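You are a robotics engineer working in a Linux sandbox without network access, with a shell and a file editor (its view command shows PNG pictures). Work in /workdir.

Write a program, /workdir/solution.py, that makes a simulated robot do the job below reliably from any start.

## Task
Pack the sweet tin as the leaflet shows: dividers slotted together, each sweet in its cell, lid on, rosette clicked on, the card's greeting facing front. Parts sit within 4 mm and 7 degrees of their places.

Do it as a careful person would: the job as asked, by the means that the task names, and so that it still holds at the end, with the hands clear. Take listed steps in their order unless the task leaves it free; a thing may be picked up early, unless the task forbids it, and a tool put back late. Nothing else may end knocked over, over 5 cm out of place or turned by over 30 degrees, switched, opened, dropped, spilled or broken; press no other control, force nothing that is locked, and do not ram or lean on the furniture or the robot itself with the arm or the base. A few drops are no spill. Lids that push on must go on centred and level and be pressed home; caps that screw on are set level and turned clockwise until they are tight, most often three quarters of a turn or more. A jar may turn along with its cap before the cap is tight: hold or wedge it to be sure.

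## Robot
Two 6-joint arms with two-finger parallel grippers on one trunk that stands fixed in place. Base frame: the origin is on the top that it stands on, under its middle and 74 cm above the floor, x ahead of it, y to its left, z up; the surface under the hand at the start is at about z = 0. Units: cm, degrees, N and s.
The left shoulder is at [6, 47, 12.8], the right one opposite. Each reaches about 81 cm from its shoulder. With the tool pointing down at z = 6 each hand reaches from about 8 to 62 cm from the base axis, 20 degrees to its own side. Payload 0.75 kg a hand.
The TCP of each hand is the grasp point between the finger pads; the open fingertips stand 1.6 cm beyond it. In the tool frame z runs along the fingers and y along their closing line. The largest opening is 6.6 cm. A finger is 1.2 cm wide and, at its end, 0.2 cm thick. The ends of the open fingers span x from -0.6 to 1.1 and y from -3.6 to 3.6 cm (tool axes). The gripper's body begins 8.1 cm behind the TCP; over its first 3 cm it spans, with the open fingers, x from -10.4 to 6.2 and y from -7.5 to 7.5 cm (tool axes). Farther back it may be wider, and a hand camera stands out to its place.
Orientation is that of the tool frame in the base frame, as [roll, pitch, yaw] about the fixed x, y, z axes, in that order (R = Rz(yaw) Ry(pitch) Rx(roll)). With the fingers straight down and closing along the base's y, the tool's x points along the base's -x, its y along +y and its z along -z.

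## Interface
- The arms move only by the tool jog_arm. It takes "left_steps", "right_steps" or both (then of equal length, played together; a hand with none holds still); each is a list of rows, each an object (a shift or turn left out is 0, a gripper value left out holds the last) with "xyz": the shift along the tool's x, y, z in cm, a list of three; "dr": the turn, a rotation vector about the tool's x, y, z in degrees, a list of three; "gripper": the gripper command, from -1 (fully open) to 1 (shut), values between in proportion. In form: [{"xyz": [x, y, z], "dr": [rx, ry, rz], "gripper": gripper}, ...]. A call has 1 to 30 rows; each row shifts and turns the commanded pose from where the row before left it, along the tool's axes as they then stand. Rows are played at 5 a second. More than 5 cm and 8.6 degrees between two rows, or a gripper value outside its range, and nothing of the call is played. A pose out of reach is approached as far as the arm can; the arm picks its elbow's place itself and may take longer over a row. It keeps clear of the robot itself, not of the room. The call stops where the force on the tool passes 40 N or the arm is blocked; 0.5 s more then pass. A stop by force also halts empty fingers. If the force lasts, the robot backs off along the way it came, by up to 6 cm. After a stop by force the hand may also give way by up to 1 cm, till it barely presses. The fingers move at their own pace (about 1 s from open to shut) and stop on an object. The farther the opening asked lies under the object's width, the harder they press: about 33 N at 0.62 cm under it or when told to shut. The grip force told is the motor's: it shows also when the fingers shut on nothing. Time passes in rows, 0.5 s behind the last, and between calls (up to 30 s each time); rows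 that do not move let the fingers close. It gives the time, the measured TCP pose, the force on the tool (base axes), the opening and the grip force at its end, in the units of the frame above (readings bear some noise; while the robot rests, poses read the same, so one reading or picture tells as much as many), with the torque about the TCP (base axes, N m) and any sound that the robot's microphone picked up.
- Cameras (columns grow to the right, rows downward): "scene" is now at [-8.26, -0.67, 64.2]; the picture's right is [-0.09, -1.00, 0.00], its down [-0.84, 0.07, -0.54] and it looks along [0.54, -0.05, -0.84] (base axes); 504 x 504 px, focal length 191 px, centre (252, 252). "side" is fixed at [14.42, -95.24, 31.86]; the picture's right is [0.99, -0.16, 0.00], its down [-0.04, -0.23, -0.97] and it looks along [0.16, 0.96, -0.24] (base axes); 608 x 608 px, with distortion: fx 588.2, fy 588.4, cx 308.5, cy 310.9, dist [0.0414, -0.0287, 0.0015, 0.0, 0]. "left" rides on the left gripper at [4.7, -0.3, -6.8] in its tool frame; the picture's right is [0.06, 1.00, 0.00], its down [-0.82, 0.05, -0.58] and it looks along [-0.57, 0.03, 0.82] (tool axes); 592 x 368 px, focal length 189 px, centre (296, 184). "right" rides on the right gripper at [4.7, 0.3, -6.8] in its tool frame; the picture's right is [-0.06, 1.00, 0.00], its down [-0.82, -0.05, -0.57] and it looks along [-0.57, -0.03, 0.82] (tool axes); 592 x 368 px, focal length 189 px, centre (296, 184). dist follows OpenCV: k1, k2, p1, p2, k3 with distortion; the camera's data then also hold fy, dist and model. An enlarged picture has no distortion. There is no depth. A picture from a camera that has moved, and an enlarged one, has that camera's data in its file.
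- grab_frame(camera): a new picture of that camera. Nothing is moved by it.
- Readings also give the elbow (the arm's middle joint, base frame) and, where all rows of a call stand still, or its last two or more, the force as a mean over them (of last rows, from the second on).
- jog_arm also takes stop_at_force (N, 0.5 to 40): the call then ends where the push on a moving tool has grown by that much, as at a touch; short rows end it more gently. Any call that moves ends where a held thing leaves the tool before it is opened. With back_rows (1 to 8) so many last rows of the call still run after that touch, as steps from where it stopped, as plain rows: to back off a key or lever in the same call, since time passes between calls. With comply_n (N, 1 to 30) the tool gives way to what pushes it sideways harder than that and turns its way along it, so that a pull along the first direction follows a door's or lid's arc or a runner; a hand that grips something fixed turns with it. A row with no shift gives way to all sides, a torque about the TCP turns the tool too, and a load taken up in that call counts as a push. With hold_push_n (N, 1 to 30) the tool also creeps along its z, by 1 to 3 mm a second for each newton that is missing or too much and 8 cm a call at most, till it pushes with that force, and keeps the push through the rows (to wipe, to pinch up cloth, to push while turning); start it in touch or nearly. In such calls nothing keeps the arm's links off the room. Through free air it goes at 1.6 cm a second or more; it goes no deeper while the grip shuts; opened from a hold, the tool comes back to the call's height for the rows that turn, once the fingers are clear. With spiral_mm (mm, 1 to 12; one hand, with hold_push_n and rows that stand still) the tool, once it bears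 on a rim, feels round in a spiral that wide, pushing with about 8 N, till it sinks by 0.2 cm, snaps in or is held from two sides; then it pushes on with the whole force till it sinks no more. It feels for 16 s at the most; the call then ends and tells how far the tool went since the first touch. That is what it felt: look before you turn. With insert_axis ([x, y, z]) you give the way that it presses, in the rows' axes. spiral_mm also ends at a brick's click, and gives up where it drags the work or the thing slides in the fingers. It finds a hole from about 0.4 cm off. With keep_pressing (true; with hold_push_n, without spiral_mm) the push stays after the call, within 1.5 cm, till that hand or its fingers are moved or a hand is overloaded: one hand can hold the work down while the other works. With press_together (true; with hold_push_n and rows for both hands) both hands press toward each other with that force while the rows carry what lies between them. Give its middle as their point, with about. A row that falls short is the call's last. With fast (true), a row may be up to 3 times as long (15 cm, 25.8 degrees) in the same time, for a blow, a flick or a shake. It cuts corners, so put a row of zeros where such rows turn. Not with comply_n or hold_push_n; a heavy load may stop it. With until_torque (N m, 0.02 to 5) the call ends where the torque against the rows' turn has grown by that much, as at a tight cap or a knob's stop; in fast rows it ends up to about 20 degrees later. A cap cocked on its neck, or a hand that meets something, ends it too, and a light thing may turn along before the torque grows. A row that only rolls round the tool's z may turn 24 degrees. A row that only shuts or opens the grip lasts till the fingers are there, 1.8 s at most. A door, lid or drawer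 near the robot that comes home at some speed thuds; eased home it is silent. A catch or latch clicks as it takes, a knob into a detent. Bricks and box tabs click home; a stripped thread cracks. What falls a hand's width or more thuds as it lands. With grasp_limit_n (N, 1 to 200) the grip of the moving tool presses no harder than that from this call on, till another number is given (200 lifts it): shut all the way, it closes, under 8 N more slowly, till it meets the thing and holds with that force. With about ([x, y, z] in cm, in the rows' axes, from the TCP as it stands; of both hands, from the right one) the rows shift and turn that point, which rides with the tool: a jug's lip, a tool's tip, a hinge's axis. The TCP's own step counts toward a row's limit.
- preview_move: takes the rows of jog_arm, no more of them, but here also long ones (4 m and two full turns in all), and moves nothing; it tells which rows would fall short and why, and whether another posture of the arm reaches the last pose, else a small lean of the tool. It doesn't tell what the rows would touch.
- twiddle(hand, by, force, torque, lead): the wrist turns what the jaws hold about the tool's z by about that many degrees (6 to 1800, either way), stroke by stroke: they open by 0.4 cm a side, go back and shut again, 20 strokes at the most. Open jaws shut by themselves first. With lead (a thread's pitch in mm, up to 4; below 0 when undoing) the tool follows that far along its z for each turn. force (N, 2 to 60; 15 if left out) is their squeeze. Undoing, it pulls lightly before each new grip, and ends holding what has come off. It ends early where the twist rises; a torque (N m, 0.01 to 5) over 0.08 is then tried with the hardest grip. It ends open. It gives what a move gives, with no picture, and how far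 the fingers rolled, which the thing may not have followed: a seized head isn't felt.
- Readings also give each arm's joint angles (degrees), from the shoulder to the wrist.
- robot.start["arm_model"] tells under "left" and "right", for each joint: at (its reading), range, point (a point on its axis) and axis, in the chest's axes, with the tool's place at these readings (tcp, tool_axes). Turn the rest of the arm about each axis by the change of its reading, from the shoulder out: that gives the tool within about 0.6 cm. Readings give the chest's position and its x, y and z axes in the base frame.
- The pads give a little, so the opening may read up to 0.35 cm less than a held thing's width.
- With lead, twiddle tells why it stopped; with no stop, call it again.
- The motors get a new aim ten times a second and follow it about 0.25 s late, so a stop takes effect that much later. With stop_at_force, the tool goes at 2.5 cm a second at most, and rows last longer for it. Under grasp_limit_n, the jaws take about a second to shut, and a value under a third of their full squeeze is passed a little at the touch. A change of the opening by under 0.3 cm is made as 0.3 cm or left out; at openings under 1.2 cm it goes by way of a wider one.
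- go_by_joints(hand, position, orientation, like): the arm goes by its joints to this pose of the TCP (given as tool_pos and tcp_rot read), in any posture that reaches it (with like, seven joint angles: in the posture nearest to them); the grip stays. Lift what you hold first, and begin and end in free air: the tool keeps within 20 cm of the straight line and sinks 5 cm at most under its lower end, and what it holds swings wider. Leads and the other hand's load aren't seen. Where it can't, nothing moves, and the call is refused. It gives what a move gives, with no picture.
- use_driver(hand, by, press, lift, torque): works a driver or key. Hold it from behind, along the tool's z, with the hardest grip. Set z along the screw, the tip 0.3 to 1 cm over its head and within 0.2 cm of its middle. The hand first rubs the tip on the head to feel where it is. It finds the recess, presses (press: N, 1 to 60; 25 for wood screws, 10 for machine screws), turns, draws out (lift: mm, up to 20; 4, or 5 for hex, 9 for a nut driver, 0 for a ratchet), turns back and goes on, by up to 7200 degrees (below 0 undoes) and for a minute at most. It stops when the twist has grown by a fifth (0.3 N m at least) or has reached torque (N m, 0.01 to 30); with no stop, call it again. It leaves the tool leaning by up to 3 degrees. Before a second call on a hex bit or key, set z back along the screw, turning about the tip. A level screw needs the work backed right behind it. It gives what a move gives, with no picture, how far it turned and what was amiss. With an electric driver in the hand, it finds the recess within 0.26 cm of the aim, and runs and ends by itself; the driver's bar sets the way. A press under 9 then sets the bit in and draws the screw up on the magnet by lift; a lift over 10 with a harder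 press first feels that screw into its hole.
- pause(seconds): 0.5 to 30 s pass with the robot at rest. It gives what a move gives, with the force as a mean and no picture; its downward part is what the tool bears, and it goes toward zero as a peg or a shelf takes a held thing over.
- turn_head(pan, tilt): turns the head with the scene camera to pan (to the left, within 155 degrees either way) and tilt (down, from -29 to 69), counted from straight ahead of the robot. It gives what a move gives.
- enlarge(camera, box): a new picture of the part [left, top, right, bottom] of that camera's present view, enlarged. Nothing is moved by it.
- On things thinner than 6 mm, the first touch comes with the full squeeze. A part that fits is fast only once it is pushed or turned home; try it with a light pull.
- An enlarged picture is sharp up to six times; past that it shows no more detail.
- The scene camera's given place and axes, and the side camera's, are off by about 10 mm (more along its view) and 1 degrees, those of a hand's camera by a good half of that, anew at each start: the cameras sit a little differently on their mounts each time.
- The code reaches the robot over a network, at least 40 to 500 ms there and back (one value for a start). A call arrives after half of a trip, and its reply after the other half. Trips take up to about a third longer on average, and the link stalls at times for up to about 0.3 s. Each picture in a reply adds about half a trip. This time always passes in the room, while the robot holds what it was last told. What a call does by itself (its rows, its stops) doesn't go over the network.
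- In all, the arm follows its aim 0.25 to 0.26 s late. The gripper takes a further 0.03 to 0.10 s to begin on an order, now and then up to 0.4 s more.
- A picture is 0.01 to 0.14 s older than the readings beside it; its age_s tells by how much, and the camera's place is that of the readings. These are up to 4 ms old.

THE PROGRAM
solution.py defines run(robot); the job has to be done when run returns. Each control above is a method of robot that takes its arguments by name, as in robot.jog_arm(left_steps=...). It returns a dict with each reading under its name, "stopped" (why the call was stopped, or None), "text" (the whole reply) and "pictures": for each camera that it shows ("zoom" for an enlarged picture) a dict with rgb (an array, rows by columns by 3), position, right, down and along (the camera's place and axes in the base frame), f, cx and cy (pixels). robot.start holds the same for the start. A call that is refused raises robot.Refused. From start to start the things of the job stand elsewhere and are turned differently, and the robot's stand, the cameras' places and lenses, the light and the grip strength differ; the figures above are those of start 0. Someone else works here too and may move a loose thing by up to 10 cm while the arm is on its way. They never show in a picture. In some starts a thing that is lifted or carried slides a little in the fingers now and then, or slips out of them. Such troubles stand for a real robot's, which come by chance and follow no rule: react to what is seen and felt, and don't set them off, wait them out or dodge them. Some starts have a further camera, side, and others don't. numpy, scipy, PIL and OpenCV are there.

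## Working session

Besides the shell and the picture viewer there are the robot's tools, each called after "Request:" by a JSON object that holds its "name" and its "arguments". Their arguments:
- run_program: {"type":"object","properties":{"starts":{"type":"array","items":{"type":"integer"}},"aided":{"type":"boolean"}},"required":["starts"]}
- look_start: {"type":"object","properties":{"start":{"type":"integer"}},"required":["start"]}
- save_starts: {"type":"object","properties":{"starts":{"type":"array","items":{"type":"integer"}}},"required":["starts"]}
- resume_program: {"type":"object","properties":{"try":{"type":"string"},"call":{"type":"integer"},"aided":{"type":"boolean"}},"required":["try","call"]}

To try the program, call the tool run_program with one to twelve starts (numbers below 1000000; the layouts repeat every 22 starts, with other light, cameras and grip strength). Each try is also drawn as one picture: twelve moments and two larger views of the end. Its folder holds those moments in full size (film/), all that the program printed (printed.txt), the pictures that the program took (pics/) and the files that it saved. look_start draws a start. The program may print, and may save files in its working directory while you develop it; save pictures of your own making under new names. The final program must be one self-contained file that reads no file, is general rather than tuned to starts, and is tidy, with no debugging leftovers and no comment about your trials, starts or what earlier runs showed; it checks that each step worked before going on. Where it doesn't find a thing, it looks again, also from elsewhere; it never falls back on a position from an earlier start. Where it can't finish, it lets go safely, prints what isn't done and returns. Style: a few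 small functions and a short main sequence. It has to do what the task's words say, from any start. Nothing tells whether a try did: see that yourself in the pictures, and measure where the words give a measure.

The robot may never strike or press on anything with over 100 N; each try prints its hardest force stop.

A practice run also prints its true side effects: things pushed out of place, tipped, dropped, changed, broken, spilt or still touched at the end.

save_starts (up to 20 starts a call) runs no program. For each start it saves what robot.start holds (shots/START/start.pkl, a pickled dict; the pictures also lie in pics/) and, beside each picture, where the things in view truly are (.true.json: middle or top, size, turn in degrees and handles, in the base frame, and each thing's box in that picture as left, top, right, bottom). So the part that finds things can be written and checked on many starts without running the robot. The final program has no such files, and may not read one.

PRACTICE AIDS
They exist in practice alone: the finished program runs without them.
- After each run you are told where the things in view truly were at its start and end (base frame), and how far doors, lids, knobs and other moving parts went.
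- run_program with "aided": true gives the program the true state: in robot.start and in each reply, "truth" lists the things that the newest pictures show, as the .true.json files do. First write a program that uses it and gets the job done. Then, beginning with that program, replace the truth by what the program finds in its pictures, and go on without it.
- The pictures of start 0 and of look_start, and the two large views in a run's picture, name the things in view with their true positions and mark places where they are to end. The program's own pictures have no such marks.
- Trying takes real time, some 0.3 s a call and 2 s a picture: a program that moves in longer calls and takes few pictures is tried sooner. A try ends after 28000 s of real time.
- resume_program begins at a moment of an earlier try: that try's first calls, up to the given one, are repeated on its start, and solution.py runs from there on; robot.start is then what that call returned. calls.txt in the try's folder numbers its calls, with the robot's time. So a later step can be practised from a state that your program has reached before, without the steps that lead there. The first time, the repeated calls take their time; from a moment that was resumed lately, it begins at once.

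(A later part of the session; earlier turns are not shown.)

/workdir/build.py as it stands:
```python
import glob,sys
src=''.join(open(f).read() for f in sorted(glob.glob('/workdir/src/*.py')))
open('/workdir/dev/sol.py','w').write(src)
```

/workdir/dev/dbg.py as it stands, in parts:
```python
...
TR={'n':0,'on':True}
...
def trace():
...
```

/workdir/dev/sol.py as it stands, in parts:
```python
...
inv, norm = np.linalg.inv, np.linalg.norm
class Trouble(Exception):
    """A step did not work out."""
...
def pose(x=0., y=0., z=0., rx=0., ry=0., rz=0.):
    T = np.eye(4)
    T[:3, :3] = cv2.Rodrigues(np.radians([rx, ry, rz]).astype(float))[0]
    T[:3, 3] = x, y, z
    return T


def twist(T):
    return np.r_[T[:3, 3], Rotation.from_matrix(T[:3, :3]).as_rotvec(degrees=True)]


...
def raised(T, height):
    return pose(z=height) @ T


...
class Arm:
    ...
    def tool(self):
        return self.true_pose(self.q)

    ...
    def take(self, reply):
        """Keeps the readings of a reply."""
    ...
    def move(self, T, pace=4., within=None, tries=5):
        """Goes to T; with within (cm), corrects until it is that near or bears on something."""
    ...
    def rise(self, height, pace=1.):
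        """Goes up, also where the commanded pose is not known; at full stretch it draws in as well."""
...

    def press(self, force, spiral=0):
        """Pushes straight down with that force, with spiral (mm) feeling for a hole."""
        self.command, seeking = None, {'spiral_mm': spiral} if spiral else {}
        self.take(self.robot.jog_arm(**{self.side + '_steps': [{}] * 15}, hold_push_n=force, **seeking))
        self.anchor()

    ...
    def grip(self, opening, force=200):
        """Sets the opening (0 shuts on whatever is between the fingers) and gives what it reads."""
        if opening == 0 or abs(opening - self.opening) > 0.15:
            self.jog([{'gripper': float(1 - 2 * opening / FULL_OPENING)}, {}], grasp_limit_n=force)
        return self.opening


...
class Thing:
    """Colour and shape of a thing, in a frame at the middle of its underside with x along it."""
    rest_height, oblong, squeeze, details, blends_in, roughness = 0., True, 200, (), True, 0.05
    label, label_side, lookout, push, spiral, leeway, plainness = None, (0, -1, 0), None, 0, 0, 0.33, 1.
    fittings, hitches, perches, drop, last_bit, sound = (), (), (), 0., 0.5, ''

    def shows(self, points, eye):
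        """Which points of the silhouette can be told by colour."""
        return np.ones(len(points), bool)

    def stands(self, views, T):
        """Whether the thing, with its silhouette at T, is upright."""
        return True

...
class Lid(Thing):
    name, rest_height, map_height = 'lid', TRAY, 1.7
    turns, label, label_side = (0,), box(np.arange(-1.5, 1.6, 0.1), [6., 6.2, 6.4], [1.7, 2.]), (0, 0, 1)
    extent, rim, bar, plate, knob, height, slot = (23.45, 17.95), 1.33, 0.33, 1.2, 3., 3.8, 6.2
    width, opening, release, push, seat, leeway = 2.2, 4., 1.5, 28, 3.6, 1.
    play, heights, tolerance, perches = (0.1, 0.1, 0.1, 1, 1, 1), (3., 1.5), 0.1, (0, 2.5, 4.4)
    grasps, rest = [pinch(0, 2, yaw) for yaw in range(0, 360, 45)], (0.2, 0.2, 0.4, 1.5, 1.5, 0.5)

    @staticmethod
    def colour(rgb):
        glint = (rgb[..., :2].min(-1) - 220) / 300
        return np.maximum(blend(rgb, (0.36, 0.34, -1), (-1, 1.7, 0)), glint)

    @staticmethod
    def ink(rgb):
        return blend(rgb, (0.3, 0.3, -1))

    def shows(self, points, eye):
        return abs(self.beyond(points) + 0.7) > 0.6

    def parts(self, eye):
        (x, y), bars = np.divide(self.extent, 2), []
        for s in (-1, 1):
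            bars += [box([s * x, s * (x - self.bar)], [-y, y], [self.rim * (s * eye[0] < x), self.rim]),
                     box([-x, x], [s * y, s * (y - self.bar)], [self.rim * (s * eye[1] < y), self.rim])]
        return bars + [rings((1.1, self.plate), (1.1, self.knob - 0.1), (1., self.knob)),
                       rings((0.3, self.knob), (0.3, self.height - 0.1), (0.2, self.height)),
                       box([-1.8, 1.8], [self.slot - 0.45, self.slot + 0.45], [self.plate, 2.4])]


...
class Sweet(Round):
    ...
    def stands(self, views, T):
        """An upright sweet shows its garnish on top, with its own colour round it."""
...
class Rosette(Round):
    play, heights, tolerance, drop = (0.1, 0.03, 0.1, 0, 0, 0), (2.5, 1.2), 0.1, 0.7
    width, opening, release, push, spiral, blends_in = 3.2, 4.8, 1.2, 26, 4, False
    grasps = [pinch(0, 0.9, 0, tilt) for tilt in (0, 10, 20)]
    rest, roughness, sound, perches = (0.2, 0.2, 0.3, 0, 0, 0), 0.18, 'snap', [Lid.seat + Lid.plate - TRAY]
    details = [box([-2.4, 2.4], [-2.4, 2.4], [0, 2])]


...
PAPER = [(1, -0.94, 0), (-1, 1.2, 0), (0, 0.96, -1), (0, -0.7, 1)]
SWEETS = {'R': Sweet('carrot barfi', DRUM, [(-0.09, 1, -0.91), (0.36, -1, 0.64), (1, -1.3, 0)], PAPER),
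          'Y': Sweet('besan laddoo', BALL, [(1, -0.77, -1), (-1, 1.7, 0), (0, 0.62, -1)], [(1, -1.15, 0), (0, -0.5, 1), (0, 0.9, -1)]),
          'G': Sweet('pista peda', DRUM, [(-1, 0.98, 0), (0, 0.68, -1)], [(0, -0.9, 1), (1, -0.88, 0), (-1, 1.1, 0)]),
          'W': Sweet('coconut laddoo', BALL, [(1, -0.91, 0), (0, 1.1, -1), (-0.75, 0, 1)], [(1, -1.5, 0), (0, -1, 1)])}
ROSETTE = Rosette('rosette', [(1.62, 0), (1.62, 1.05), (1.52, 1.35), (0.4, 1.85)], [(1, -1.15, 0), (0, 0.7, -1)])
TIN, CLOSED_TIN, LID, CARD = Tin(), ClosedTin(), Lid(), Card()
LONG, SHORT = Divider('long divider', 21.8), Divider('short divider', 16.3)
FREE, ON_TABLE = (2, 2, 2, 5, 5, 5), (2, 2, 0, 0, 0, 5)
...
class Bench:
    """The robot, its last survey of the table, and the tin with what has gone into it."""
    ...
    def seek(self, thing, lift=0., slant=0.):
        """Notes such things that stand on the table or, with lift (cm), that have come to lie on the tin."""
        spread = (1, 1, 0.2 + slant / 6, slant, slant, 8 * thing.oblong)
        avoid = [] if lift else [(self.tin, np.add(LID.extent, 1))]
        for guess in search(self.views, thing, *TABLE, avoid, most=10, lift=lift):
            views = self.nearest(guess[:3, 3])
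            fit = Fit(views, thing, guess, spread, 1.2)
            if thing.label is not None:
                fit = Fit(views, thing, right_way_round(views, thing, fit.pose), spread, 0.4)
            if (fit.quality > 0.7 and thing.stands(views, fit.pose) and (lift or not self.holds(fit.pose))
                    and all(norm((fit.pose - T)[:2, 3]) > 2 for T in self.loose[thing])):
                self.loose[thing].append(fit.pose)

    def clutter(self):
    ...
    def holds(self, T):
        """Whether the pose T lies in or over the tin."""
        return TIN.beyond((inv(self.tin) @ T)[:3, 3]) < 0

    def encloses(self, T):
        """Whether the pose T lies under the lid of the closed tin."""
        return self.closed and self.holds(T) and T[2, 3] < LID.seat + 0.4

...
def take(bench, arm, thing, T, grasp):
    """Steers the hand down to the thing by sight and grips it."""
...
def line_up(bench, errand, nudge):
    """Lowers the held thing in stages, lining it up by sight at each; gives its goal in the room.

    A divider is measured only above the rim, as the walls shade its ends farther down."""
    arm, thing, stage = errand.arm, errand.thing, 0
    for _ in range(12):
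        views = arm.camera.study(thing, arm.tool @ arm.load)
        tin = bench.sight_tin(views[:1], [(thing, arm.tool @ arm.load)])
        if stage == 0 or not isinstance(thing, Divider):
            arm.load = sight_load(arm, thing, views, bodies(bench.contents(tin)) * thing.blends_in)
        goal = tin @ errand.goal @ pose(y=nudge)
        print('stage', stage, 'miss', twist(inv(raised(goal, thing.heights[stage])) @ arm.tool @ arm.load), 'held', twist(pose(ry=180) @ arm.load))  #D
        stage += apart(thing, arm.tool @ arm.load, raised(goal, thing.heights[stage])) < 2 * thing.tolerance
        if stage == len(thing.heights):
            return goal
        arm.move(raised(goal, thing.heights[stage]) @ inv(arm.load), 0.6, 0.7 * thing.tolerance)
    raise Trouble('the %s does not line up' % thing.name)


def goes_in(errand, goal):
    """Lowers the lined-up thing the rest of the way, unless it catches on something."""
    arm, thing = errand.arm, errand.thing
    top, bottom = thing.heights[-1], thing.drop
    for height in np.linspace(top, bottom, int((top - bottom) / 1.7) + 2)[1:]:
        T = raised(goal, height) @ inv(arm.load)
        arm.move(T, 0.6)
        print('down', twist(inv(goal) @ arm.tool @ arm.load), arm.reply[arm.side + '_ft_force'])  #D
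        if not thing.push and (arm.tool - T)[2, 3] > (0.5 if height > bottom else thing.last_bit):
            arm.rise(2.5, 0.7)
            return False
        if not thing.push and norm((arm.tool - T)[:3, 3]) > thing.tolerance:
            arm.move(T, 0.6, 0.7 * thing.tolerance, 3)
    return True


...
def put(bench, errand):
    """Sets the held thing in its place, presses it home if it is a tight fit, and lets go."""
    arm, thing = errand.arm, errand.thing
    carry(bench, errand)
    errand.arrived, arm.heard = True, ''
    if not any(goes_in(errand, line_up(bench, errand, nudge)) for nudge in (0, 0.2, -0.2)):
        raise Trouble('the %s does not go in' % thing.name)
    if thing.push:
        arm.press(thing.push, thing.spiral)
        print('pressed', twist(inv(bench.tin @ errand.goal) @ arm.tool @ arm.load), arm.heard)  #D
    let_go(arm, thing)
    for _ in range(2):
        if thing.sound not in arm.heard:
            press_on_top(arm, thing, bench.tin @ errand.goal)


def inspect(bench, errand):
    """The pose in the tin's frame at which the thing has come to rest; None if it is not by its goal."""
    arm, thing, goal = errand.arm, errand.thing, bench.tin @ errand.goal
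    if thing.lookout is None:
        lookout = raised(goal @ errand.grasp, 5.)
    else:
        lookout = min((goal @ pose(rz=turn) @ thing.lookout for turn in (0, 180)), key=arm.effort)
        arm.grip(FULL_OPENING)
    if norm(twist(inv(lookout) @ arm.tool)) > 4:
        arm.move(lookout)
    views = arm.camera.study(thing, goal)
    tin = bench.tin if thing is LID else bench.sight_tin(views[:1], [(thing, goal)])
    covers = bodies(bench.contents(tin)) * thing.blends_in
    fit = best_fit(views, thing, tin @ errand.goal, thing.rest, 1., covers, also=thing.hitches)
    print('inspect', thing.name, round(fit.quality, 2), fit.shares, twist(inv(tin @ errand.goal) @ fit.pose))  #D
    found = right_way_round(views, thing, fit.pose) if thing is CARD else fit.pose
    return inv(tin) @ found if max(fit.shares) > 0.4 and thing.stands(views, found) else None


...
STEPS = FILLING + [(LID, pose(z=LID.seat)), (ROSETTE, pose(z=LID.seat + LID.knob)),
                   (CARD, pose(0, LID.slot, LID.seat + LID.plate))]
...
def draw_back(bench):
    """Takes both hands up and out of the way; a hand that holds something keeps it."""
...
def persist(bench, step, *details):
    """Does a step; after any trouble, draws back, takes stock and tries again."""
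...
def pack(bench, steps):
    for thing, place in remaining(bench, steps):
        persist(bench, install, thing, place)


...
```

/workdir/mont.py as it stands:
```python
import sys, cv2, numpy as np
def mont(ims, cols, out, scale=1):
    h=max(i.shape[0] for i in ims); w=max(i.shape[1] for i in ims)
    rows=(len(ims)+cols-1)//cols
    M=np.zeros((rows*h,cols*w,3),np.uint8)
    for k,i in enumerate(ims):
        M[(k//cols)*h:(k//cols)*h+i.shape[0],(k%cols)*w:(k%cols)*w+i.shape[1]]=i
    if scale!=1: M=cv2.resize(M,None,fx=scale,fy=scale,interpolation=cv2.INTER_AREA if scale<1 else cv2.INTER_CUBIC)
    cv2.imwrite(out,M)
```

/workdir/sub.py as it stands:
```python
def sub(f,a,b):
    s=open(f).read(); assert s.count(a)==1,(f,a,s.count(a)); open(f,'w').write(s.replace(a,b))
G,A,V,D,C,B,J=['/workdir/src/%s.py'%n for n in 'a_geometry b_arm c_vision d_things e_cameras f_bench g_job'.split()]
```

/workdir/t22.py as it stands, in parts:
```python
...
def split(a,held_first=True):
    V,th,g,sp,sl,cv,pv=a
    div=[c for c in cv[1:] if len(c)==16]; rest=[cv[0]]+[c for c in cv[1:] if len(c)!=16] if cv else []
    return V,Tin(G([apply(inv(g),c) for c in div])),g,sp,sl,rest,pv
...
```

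```bash
cd /workdir && grep -h '^inspect' runs/03[6-9]*/printed.txt runs/04*/printed.txt | sed 's/carrot barfi/R/; s/besan laddoo/Y/; s/pista peda/G/; s/coconut laddoo/W/; s/long divider/L/; s/short divider/S/' | python -c "
import sys,re,numpy as np,collections
D=collections.defaultdict(list)
for l in sys.stdin:
    p=l.split(); q=float(p[2]); g=re.findall(r'\[([^\]]*)\]',l); sh=[float(x) for x in g[0].split()]; d=[float(x) for x in g[1].split()]
    D[p[1]].append((q,max(sh),*d[:3]))
for k,v in D.items():
    v=np.array(v); print(k,len(v),'q pct',np.percentile(v[:,0],[0,2,5,20,50]).round(2),'zmin',np.sort(v[:,4])[:4]); print('   ',v[np.argsort(v[:,0])[:6]].tolist())
"; grep -n "def best_fit" -A22 src/c_vision.py; grep -n "^class Fit" -A48 src/c_vision.py
```

```text
L 56 q pct [0.6  0.64 0.66 0.67 0.73] zmin [-0.11 -0.1  -0.1  -0.09]
    [[0.6, 0.61, 0.09, 0.01, -0.06], [0.64, 0.72, -0.02, 0.05, -0.03], [0.66, 0.67, -0.03, 0.05, -0.09], [0.66, 0.7, -0.01, 0.03, -0.07], [0.66, 0.7, -0.13, 0.01, 0.11], [0.66, 0.76, 0.01, -0.03, 0.16]]
S 84 q pct [0.48 0.48 0.51 0.59 0.78] zmin [-0.05 -0.05 -0.04 -0.04]
    [[0.48, 0.58, 0.12, 0.05, 0.06], [0.48, 0.54, -0.01, 0.08, 0.0], [0.48, 0.58, -0.03, 0.01, -0.03], [0.5, 0.65, 0.03, 0.08, -0.0], [0.51, 0.5, 0.05, 0.04, -0.01], [0.51, 0.55, 0.06, -0.02, -0.01]]
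R 85 q pct [0.4  0.41 0.42 0.92 0.95] zmin [-0.16 -0.14 -0.13 -0.12]
    [[0.4, 0.43, 0.9, -0.01, 0.02], [0.41, 0.48, 0.87, -0.02, 0.04], [0.41, 0.46, 0.86, -0.02, 0.04], [0.42, 0.43, 0.89, -0.02, 0.03], [0.42, 0.43, 0.9, -0.01, 0.03], [0.43, 0.44, 0.89, -0.01, 0.03]]
Y 72 q pct [0.85 0.86 0.86 0.88 0.9 ] zmin [-0.16 -0.15 -0.14 -0.12]
    [[0.85, 0.89, -0.11, -0.31, -0.08], [0.86, 0.89, -0.01, -0.03, -0.03], [0.86, 0.86, -0.07, 0.01, -0.0], [0.86, 0.85, 0.1, 0.01, -0.05], [0.86, 0.88, -0.04, 0.05, -0.09], [0.86, 0.86, -0.02, -0.0, -0.07]]
G 64 q pct [0.9  0.91 0.93 0.96 0.97] zmin [-0.2  -0.18 -0.18 -0.17]
    [[0.9, 0.91, -0.01, -0.05, -0.08], [0.91, 0.91, 0.07, -0.01, -0.11], [0.92, 0.9, -0.05, -0.01, -0.11], [0.93, 0.92, 0.09, -0.12, -0.08], [0.93, 0.95, 0.01, -0.01, -0.06], [0.93, 0.93, -0.12, -0.02, -0.18]]
W 60 q pct [0.09 0.21 0.54 0.69 0.77] zmin [-0.39 -0.39 -0.37 -0.36]
    [[0.09, 0.11, -0.14, -0.99, 0.0], [0.2, 0.24, -0.21, 0.83, -0.01], [0.27, 0.32, -0.99, 0.24, -0.14], [0.55, 0.62, -0.0, -0.02, -0.23], [0.59, 0.76, -0.02, 0.06, -0.13], [0.6, 0.64, -0.13, 0.15, -0.19]]
lid 22 q pct [0.77 0.78 0.79 0.88 0.95] zmin [-0.11 -0.1  -0.01 -0.  ]
    [[0.77, 0.87, -0.06, -0.06, -0.01], [0.79, 0.78, -0.15, 0.08, -0.1], [0.8, 0.75, -0.15, 0.04, -0.0], [0.82, 0.79, -0.2, 0.2, -0.11], [0.87, 0.89, -0.15, 0.03, 0.03], [0.92, 0.89, -0.08, 0.03, 0.08]]
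rosette 24 q pct [0.36 0.36 0.36 0.69 0.92] zmin [-6.5  -6.18 -5.94 -5.63]
    [[0.36, 0.52, 0.09, -0.48, 0.3], [0.36, 0.47, 0.67, -0.35, -2.91], [0.37, 0.51, -0.0, -0.52, 0.57], [0.38, 0.54, -0.02, -0.51, 0.48], [0.69, 0.92, 1.49, -0.09, -6.18], [0.69, 0.96, 1.42, 0.08, -5.63]]
card 13 q pct [0.81 0.84 0.89 1.08 1.18] zmin [0.04 0.04 0.05 0.05]
    [[0.81, 0.7, 0.21, 0.1, 0.3], [0.95, 0.75, -0.07, -0.04, 0.07], [1.06, 0.86, -0.04, -0.06, 0.05], [1.1, 0.87, 0.03, 0.02, 0.04], [1.12, 0.88, -0.2, -0.03, 0.08], [1.17, 0.9, 0.04, 0.04, 0.05]]
140:class Fit:
141-    """The pose near guess at which a thing's silhouette lies best on the pictures.
142-
143-    spread is the doubt about the guess (cm and degrees, in the thing's frame), slack how far (cm)
144-    edges are looked for at first; quality is the share of the silhouette in sight that was found,
145-    and shares are the same for the edges that tell its x and for those that tell its y."""
146-
147-    def __init__(self, views, thing, guess, spread, slack=1., covers=(), pivot=(0, 0, 0)):
148-        x, spread, members = np.zeros(6), np.maximum(spread, 1e-3) * 3., (thing, *thing.fittings)
149-        self.pose, self.quality, self.shares, self.seen, self.doubt = guess, 0., np.zeros(2), 0, spread
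150-
151-        def moved(x):
152-            return guess @ pose(*pivot) @ pose(*x) @ inv(pose(*pivot))
153-
154-        def misses(x):
155-            T = moved(x)
156-            return np.concatenate([trace.misses(T) for trace in traces])
157-
158-        for share in (1, 1, 0.7, 0.4, 0.2, 0.1, 0, 0):
159-            traces = []
160-            for member in members:
161-                rest = [*covers, *bodies((other, self.pose) for other in members if other is not member)]
162-                traces += [Trace(view, member, self.pose, rest, share * slack) for view in views]
163-            weights, self.seen = np.concatenate([t.weights for t in traces]), sum(t.seen for t in traces)
164-            if len(weights) < 8:
165-                return
166-            x, information = least_squares(misses, x, spread, 1., weights.sum(1))
167-            self.pose = moved(x)
168-        self.traces = traces  #D
169-        found, in_sight = weights[abs(misses(x)) < 1.3].sum(0), sum(t.weight for t in traces)
170-        self.quality, self.shares = found.sum() / in_sight.sum() / thing.plainness, found / (in_sight + 2)
171-        self.doubt = np.sqrt(np.diag(inv(information + np.diag(1 / spread ** 2))))
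172-
173-
174-def label_share(views, thing, T):
175-    """How much of the thing's label shows its ink with the thing at T; NaN if no view faces it."""
176-    shares = []
177-    for view in views:
178-        eye = (inv(T) @ view.place)[:3, 3] - thing.label.mean(0)
179-        rgb = view.colours(view.pixels(apply(T, thing.label)[None]))[0]
180-        if eye @ thing.label_side > 0.2 * norm(eye) and robot_black(rgb).mean() < 0.3:
181-            shares.append(np.mean(thing.ink(rgb) > 0))
182-    return np.mean(shares) if shares else np.nan
183-
184-
185-def right_way_round(views, thing, T):
186-    """T or T turned half round, whichever has the label on the side where the pictures show it."""
187-    if thing.label is None:
188-        return T
```

```bash
cd /workdir && cat > e1.py <<'E'
from sub import *
sub(A,'''    def press(self, force, spiral=0):
        """Pushes straight down with that force, with spiral (mm) feeling for a hole."""
        self.command, seeking = None, {'spiral_mm': spiral} if spiral else {}
        self.take(self.robot.jog_arm(**{self.side + '_steps': [{}] * 15}, hold_push_n=force, **seeking))
''','''    def press(self, force):
        """Pushes straight down with that force."""
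        self.command = None
        self.take(self.robot.jog_arm(**{self.side + '_steps': [{}] * 15}, hold_push_n=force))
''')
sub(D,'''    label, label_side, lookout, push, spiral, leeway, plainness = None, (0, -1, 0), None, 0, 0, 0.33, 1.
    fittings, hitches, perches, drop, last_bit, sound = (), (), (), 0., 0.5, \'\'
''','''    label, label_side, lookout, leeway, plainness = None, (0, -1, 0), None, 0.33, 1.
    fittings, hitches, perches, pushes, drop, last_bit, sound = (), (), (), (), 0., 0.5, \'\'
    nudges = [(0, 0), (0, 0.2), (0, -0.2)]
''')
sub(D,"width, opening, release, push, seat, leeway = 2.2, 4., 1.5, 28, 3.6, 1.","width, opening, release, pushes, seat, leeway = 2.2, 4., 1.5, [28], 3.6, 1.")
sub(D,"(2.5, 1.2), 0.1, 0.7","(2.5, 1.1), 0.08, 0.25")
sub(D,"    width, opening, release, push, spiral, blends_in = 3.2, 4.8, 1.2, 26, 4, False\n",
 "    width, opening, release, pushes, blends_in = 3.2, 4.8, 1.2, [5, 11, 17], False\n    nudges = [(0, 0), (0, 0), (0.12, 0), (-0.12, 0), (0, 0.12), (0, -0.12)]\n")
sub(B,"goal = tin @ errand.goal @ pose(y=nudge)","goal = tin @ errand.goal @ pose(*nudge)")
sub(B,'''        if not thing.push and (arm.tool - T)[2, 3] > (0.5 if height > bottom else thing.last_bit):
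            arm.rise(2.5, 0.7)
            return False
        if not thing.push and norm((arm.tool - T)[:3, 3]) > thing.tolerance:
            arm.move(T, 0.6, 0.7 * thing.tolerance, 3)
    return True
''','''        if not thing.pushes and (arm.tool - T)[2, 3] > (0.5 if height > bottom else thing.last_bit):
            return False
        if not thing.pushes and norm((arm.tool - T)[:3, 3]) > thing.tolerance:
            arm.move(T, 0.6, 0.7 * thing.tolerance, 3)
    for force in thing.pushes:
        arm.press(force)
        print('pressed', force, twist(inv(goal) @ arm.tool @ arm.load), arm.heard)  #D
        if (arm.tool @ arm.load - goal)[2, 3] > 0.4:
            return False
        if thing.sound in arm.heard:
            break
    return True
''')
sub(B,'''    """Lowers the lined-up thing the rest of the way, unless it catches on something."""''','''    """Lowers the lined-up thing the rest of the way and presses a tight fit home; False if it catches on something."""''')
sub(B,'''    """Sets the held thing in its place, presses it home if it is a tight fit, and lets go."""''','''    """Sets the held thing in its place and lets go; what has not clicked yet is pressed from above."""''')
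sub(B,'''    if not any(goes_in(errand, line_up(bench, errand, nudge)) for nudge in (0, 0.2, -0.2)):
        raise Trouble('the %s does not go in' % thing.name)
    if thing.push:
        arm.press(thing.push, thing.spiral)
        print('pressed', twist(inv(bench.tin @ errand.goal) @ arm.tool @ arm.load), arm.heard)  #D
''','''    for nudge in thing.nudges:
        if goes_in(errand, line_up(bench, errand, nudge)):
            break
        arm.rise(2.5, 0.7)
    else:
        raise Trouble('the %s does not go in' % thing.name)
''')
sub(B,'''    return inv(tin) @ found if max(fit.shares) > 0.4 and thing.stands(views, found) else None
''','''    plain = max(fit.shares) > 0.4 if thing.oblong else fit.quality > 0.5
    return inv(tin) @ found if plain and (found - goal)[2, 3] > -0.8 and thing.stands(views, found) else None
''')
sub(B,'''            if (fit.quality > 0.7 and thing.stands(views, fit.pose) and (lift or not self.holds(fit.pose))
                    and all(norm((fit.pose - T)[:2, 3]) > 2 for T in self.loose[thing])):
                self.loose[thing].append(fit.pose)
''','''            barred = self.encloses(fit.pose) if lift else self.holds(fit.pose) or self.doubts(thing, fit.pose)
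            if (fit.quality > 0.7 and thing.stands(views, fit.pose) and not barred
                    and all(norm((fit.pose - T)[:2, 3]) > 2 for T in self.loose[thing])):
                self.loose[thing].append(fit.pose)

    def doubts(self, thing, T):
        """Whether a sweet that, from the head, seems to stand at T has twice been reached for in vain."""
        vain = sum(norm((tool - T)[:2, 3]) < 2 for tool in self.tried)
        return isinstance(thing, Sweet) and self.views is self.tiles and vain > 1
''')
E
python e1.py && python build.py && grep -n "push\b\|spiral" src/*.py; grep -l 'inspect carrot barfi 0.4' runs/04*/printed.txt runs/03*/printed.txt; grep -h -B3 -A8 'inspect carrot barfi 0.4' runs/04*/printed.txt | cut -c1-140 | head -40
```

```text
runs/037_start47/printed.txt
```

```bash
cd /workdir && grep -B12 -A8 -m1 'inspect carrot barfi 0.4' runs/037_start47/printed.txt | cut -c1-140; grep -c . runs/037_start47/printed.txt; tail -5 runs/037_start47/printed.txt | cut -c1-200; grep -n "def search" -A45 src/c_vision.py
```

```text
  #235 tin q0.75 w0.71 n283 d [ 0.01 -0.05 -0.18 -1.01  0.01 -0.19]
  #236 carrot barfi q0.97 w0.94 n231 d [-0. -0. -0.  0. -0. -0.]
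stage 0 miss [ 0.04 -0.01 -0.04 -0.11 -0.06  0.32] held [ 0.13  0.13 -3.65  0.03 -9.93 -0.18]
  #237 tin q0.69 w0.55 n281 d [-0.02 -0.02 -0.1  -0.87 -0.03  0.03]
  #238 carrot barfi q0.80 w0.75 n231 d [-0.31  0.09 -0.05  0.   -0.    0.  ]
stage 1 miss [-0.26  0.17 -0.17 -0.21 -0.16  0.04] held [-0.16  0.23 -3.75  0.03 -9.93 -0.18]
  #239 tin q0.69 w0.60 n298 d [-0.02  0.01 -0.1  -0.88  0.05 -0.02]
  #240 carrot barfi q0.77 w0.65 n238 d [-0.07  0.03 -0.05  0.   -0.   -0.  ]
stage 1 miss [-0.09  0.08 -0.09  0.06  0.1   0.08] held [-0.22  0.26 -3.81  0.03 -9.93 -0.18]
down [ 0.18  0.06  0.4  -0.18 -0.51 -0.23] [0.4, 2.3, 1.3]
  #241 tin q0.62 w0.53 n332 d [-0.    0.06 -0.1  -0.18  0.05  0.2 ]
  #242 carrot barfi q0.41 w0.21 n193 d [ 0.87 -0.02  0.04  0.   -0.   -0.  ]
inspect carrot barfi 0.41 [0.21 0.48] [ 0.87 -0.02  0.04  0.   -0.   -0.  ]
  #243 scene carrot barfi q1.00 n44 [39.16 41.59  0.36 -0.  ]
  #244 scene carrot barfi q1.00 n25 [10.95 32.91  0.25 -0.  ]
  #250 scene besan laddoo q0.95 n42 [39.14 34.54  0.45  0.  ]
  #251 scene besan laddoo q1.00 n45 [17.26 35.68  0.3  -0.  ]
  #252 scene besan laddoo q1.00 n59 [31.1  26.08  0.52  0.  ]
  #257 scene besan laddoo q0.95 n42 [39.2  34.58  0.38  0.  ]
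  #259 scene besan laddoo q1.00 n59 [31.14 26.1   0.47  0.  ]
  #260 scene pista peda q0.96 n47 [17.16 42.21  0.24  0.  ]
351





205:def search(views, thing, middle, half, avoid=(), cell=0.2, most=8, least=0.25, lift=0.):
206-    """Poses in a region, lift cm above the thing's usual height and the likeliest first, at which its
207-    colour fills its footprint."""
208-    margin = thing.extent[0] / 2 + 2
209-    points, marks = colour_map(views, thing.colour, middle, np.add(half, margin), thing.map_height + lift, cell)
210-    for T, extent in avoid:
211-        marks[(abs(apply(inv(T), points)[..., :2]) < np.divide(extent, 2)).all(-1)] = -1
212-    span = np.arange(-int(margin / cell), int(margin / cell) + 1) * cell
213-    grid = np.stack([*np.meshgrid(span, span), np.zeros((len(span), len(span)))], -1)
214-    yaws = np.arange(0, 180, 3) if thing.extent[0] != thing.extent[1] else [0]
215-    scores = []
216-    for yaw in yaws:
217-        inside, around = thing.footprint(apply(pose(rz=-yaw), grid))
218-        kernel = (inside / inside.sum() - around / around.sum()) / 2
219-        scores.append(cv2.filter2D(marks, -1, kernel.astype(np.float32), borderType=cv2.BORDER_CONSTANT))
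220-    best, turn = np.max(scores, 0), np.argmax(scores, 0)
221-    best[(abs(points[..., :2] - middle) > half).any(-1)] = 0
222-    found = []
223-    while len(found) < most and best.max() > least:
224-        at = np.unravel_index(best.argmax(), best.shape)
225-        found.append(pose(*points[at][:2], thing.rest_height + lift, rz=yaws[turn[at]]))
226-        best[(abs(apply(inv(found[-1]), points)[..., :2]) < np.maximum(np.divide(thing.extent, 2), 2)).all(-1)] = 0
227-    return found
228-
229-
230-def sharpness(views, body, T):
231-    """The share of the silhouette of a convex body at T along which the pictures show an edge."""
232-    steps = [[0]]
233-    for view in views:
234-        points, normals, _ = outline(view, [body], T)
235-        if len(points):
236-            out = normals[:, None] * 0.15 * view.f / norm((T - view.place)[:3, 3])
237-            pixels, on = view.pixels(apply(T, points))[:, None] + out * [[-1], [0], [1]], out[..., ::-1] * [1, -1]
238-            across, along = (norm(view.colours(pixels + step) - view.colours(pixels - step), axis=-1) for step in (out, on))
239-            rgb = view.colours(pixels)
240-            steps.append(((across - 2 * along) / (norm(rgb, axis=-1) + 30)).max(1)[~robot_black(rgb).any(1)])
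241-    return np.mean(np.concatenate(steps) > 0.1)
242-
243-
244-def grain(view, point):
245-    """Which way lines run in the picture of things near that point: cosine and sine of twice their angle,
246-    times how plain they are."""
247-    cm = view.f / norm(view.place[:3, 3] - point)
248-    down, right = np.gradient(cm * np.log(cv2.GaussianBlur(view.rgb.mean(-1), (0, 0), max(0.04 * cm, 0.7)) + 20))
249-    moments = cv2.GaussianBlur(np.dstack([down ** 2 - right ** 2, -2 * down * right, down ** 2 + right ** 2]), (0, 0), 0.1 * cm)
250-    return (moments[..., :2] / (moments[..., 2:] + 0.04)).astype(np.float32)
```

```bash
cd /workdir && cat > dev/exp.py <<'E'
from dbg import *
def main(robot):
    trace(); TR['on']=False
    seek=Bench.seek
    def new(self,thing,*a):
        seek(self,thing,*a)
        if thing is ROSETTE: self.loose[thing]=[T for T in self.loose[thing] if T[1,3]<11]
    Bench.seek=new
    rng=np.random.default_rng(int(abs(robot.start['left_tool_pos'][0]*1000+robot.start['right_tool_pos'][1]*100))+len(robot.start['text']))
    b=Bench(robot); persist(b,get_ready); b.packed=[]
    pack(b,STEPS[-3:-2]); TR['on']=True
    mode=rng.integers(3); print('MODE',mode)
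    if mode==1:
        a=rng.uniform(0,7); ROSETTE.nudges=[(.3*np.cos(a),.3*np.sin(a))]+ROSETTE.nudges
    if mode==2:
        carry=sol.carry; done=[]
        def drop(bench,errand):
            carry(bench,errand)
            if not done:
                done.append(1); arm=errand.arm; a=rng.uniform(0,7); r=rng.uniform(2,5)
                T=raised(arm.tool,-2); T[:2,3]+=[r*np.cos(a),r*np.sin(a)]; arm.move(T); print('INJECT drop',twist(inv(bench.tin)@arm.tool@arm.load))
                arm.load=None; arm.grip(4.5); raise Trouble('injected drop')
        sol.carry=drop
    try: pack(b,STEPS[-2:-1])
    except Trouble as e: print('Not done',e)
    draw_back(b)
    print('-'*2400)
E
```

```text
(no output)
```

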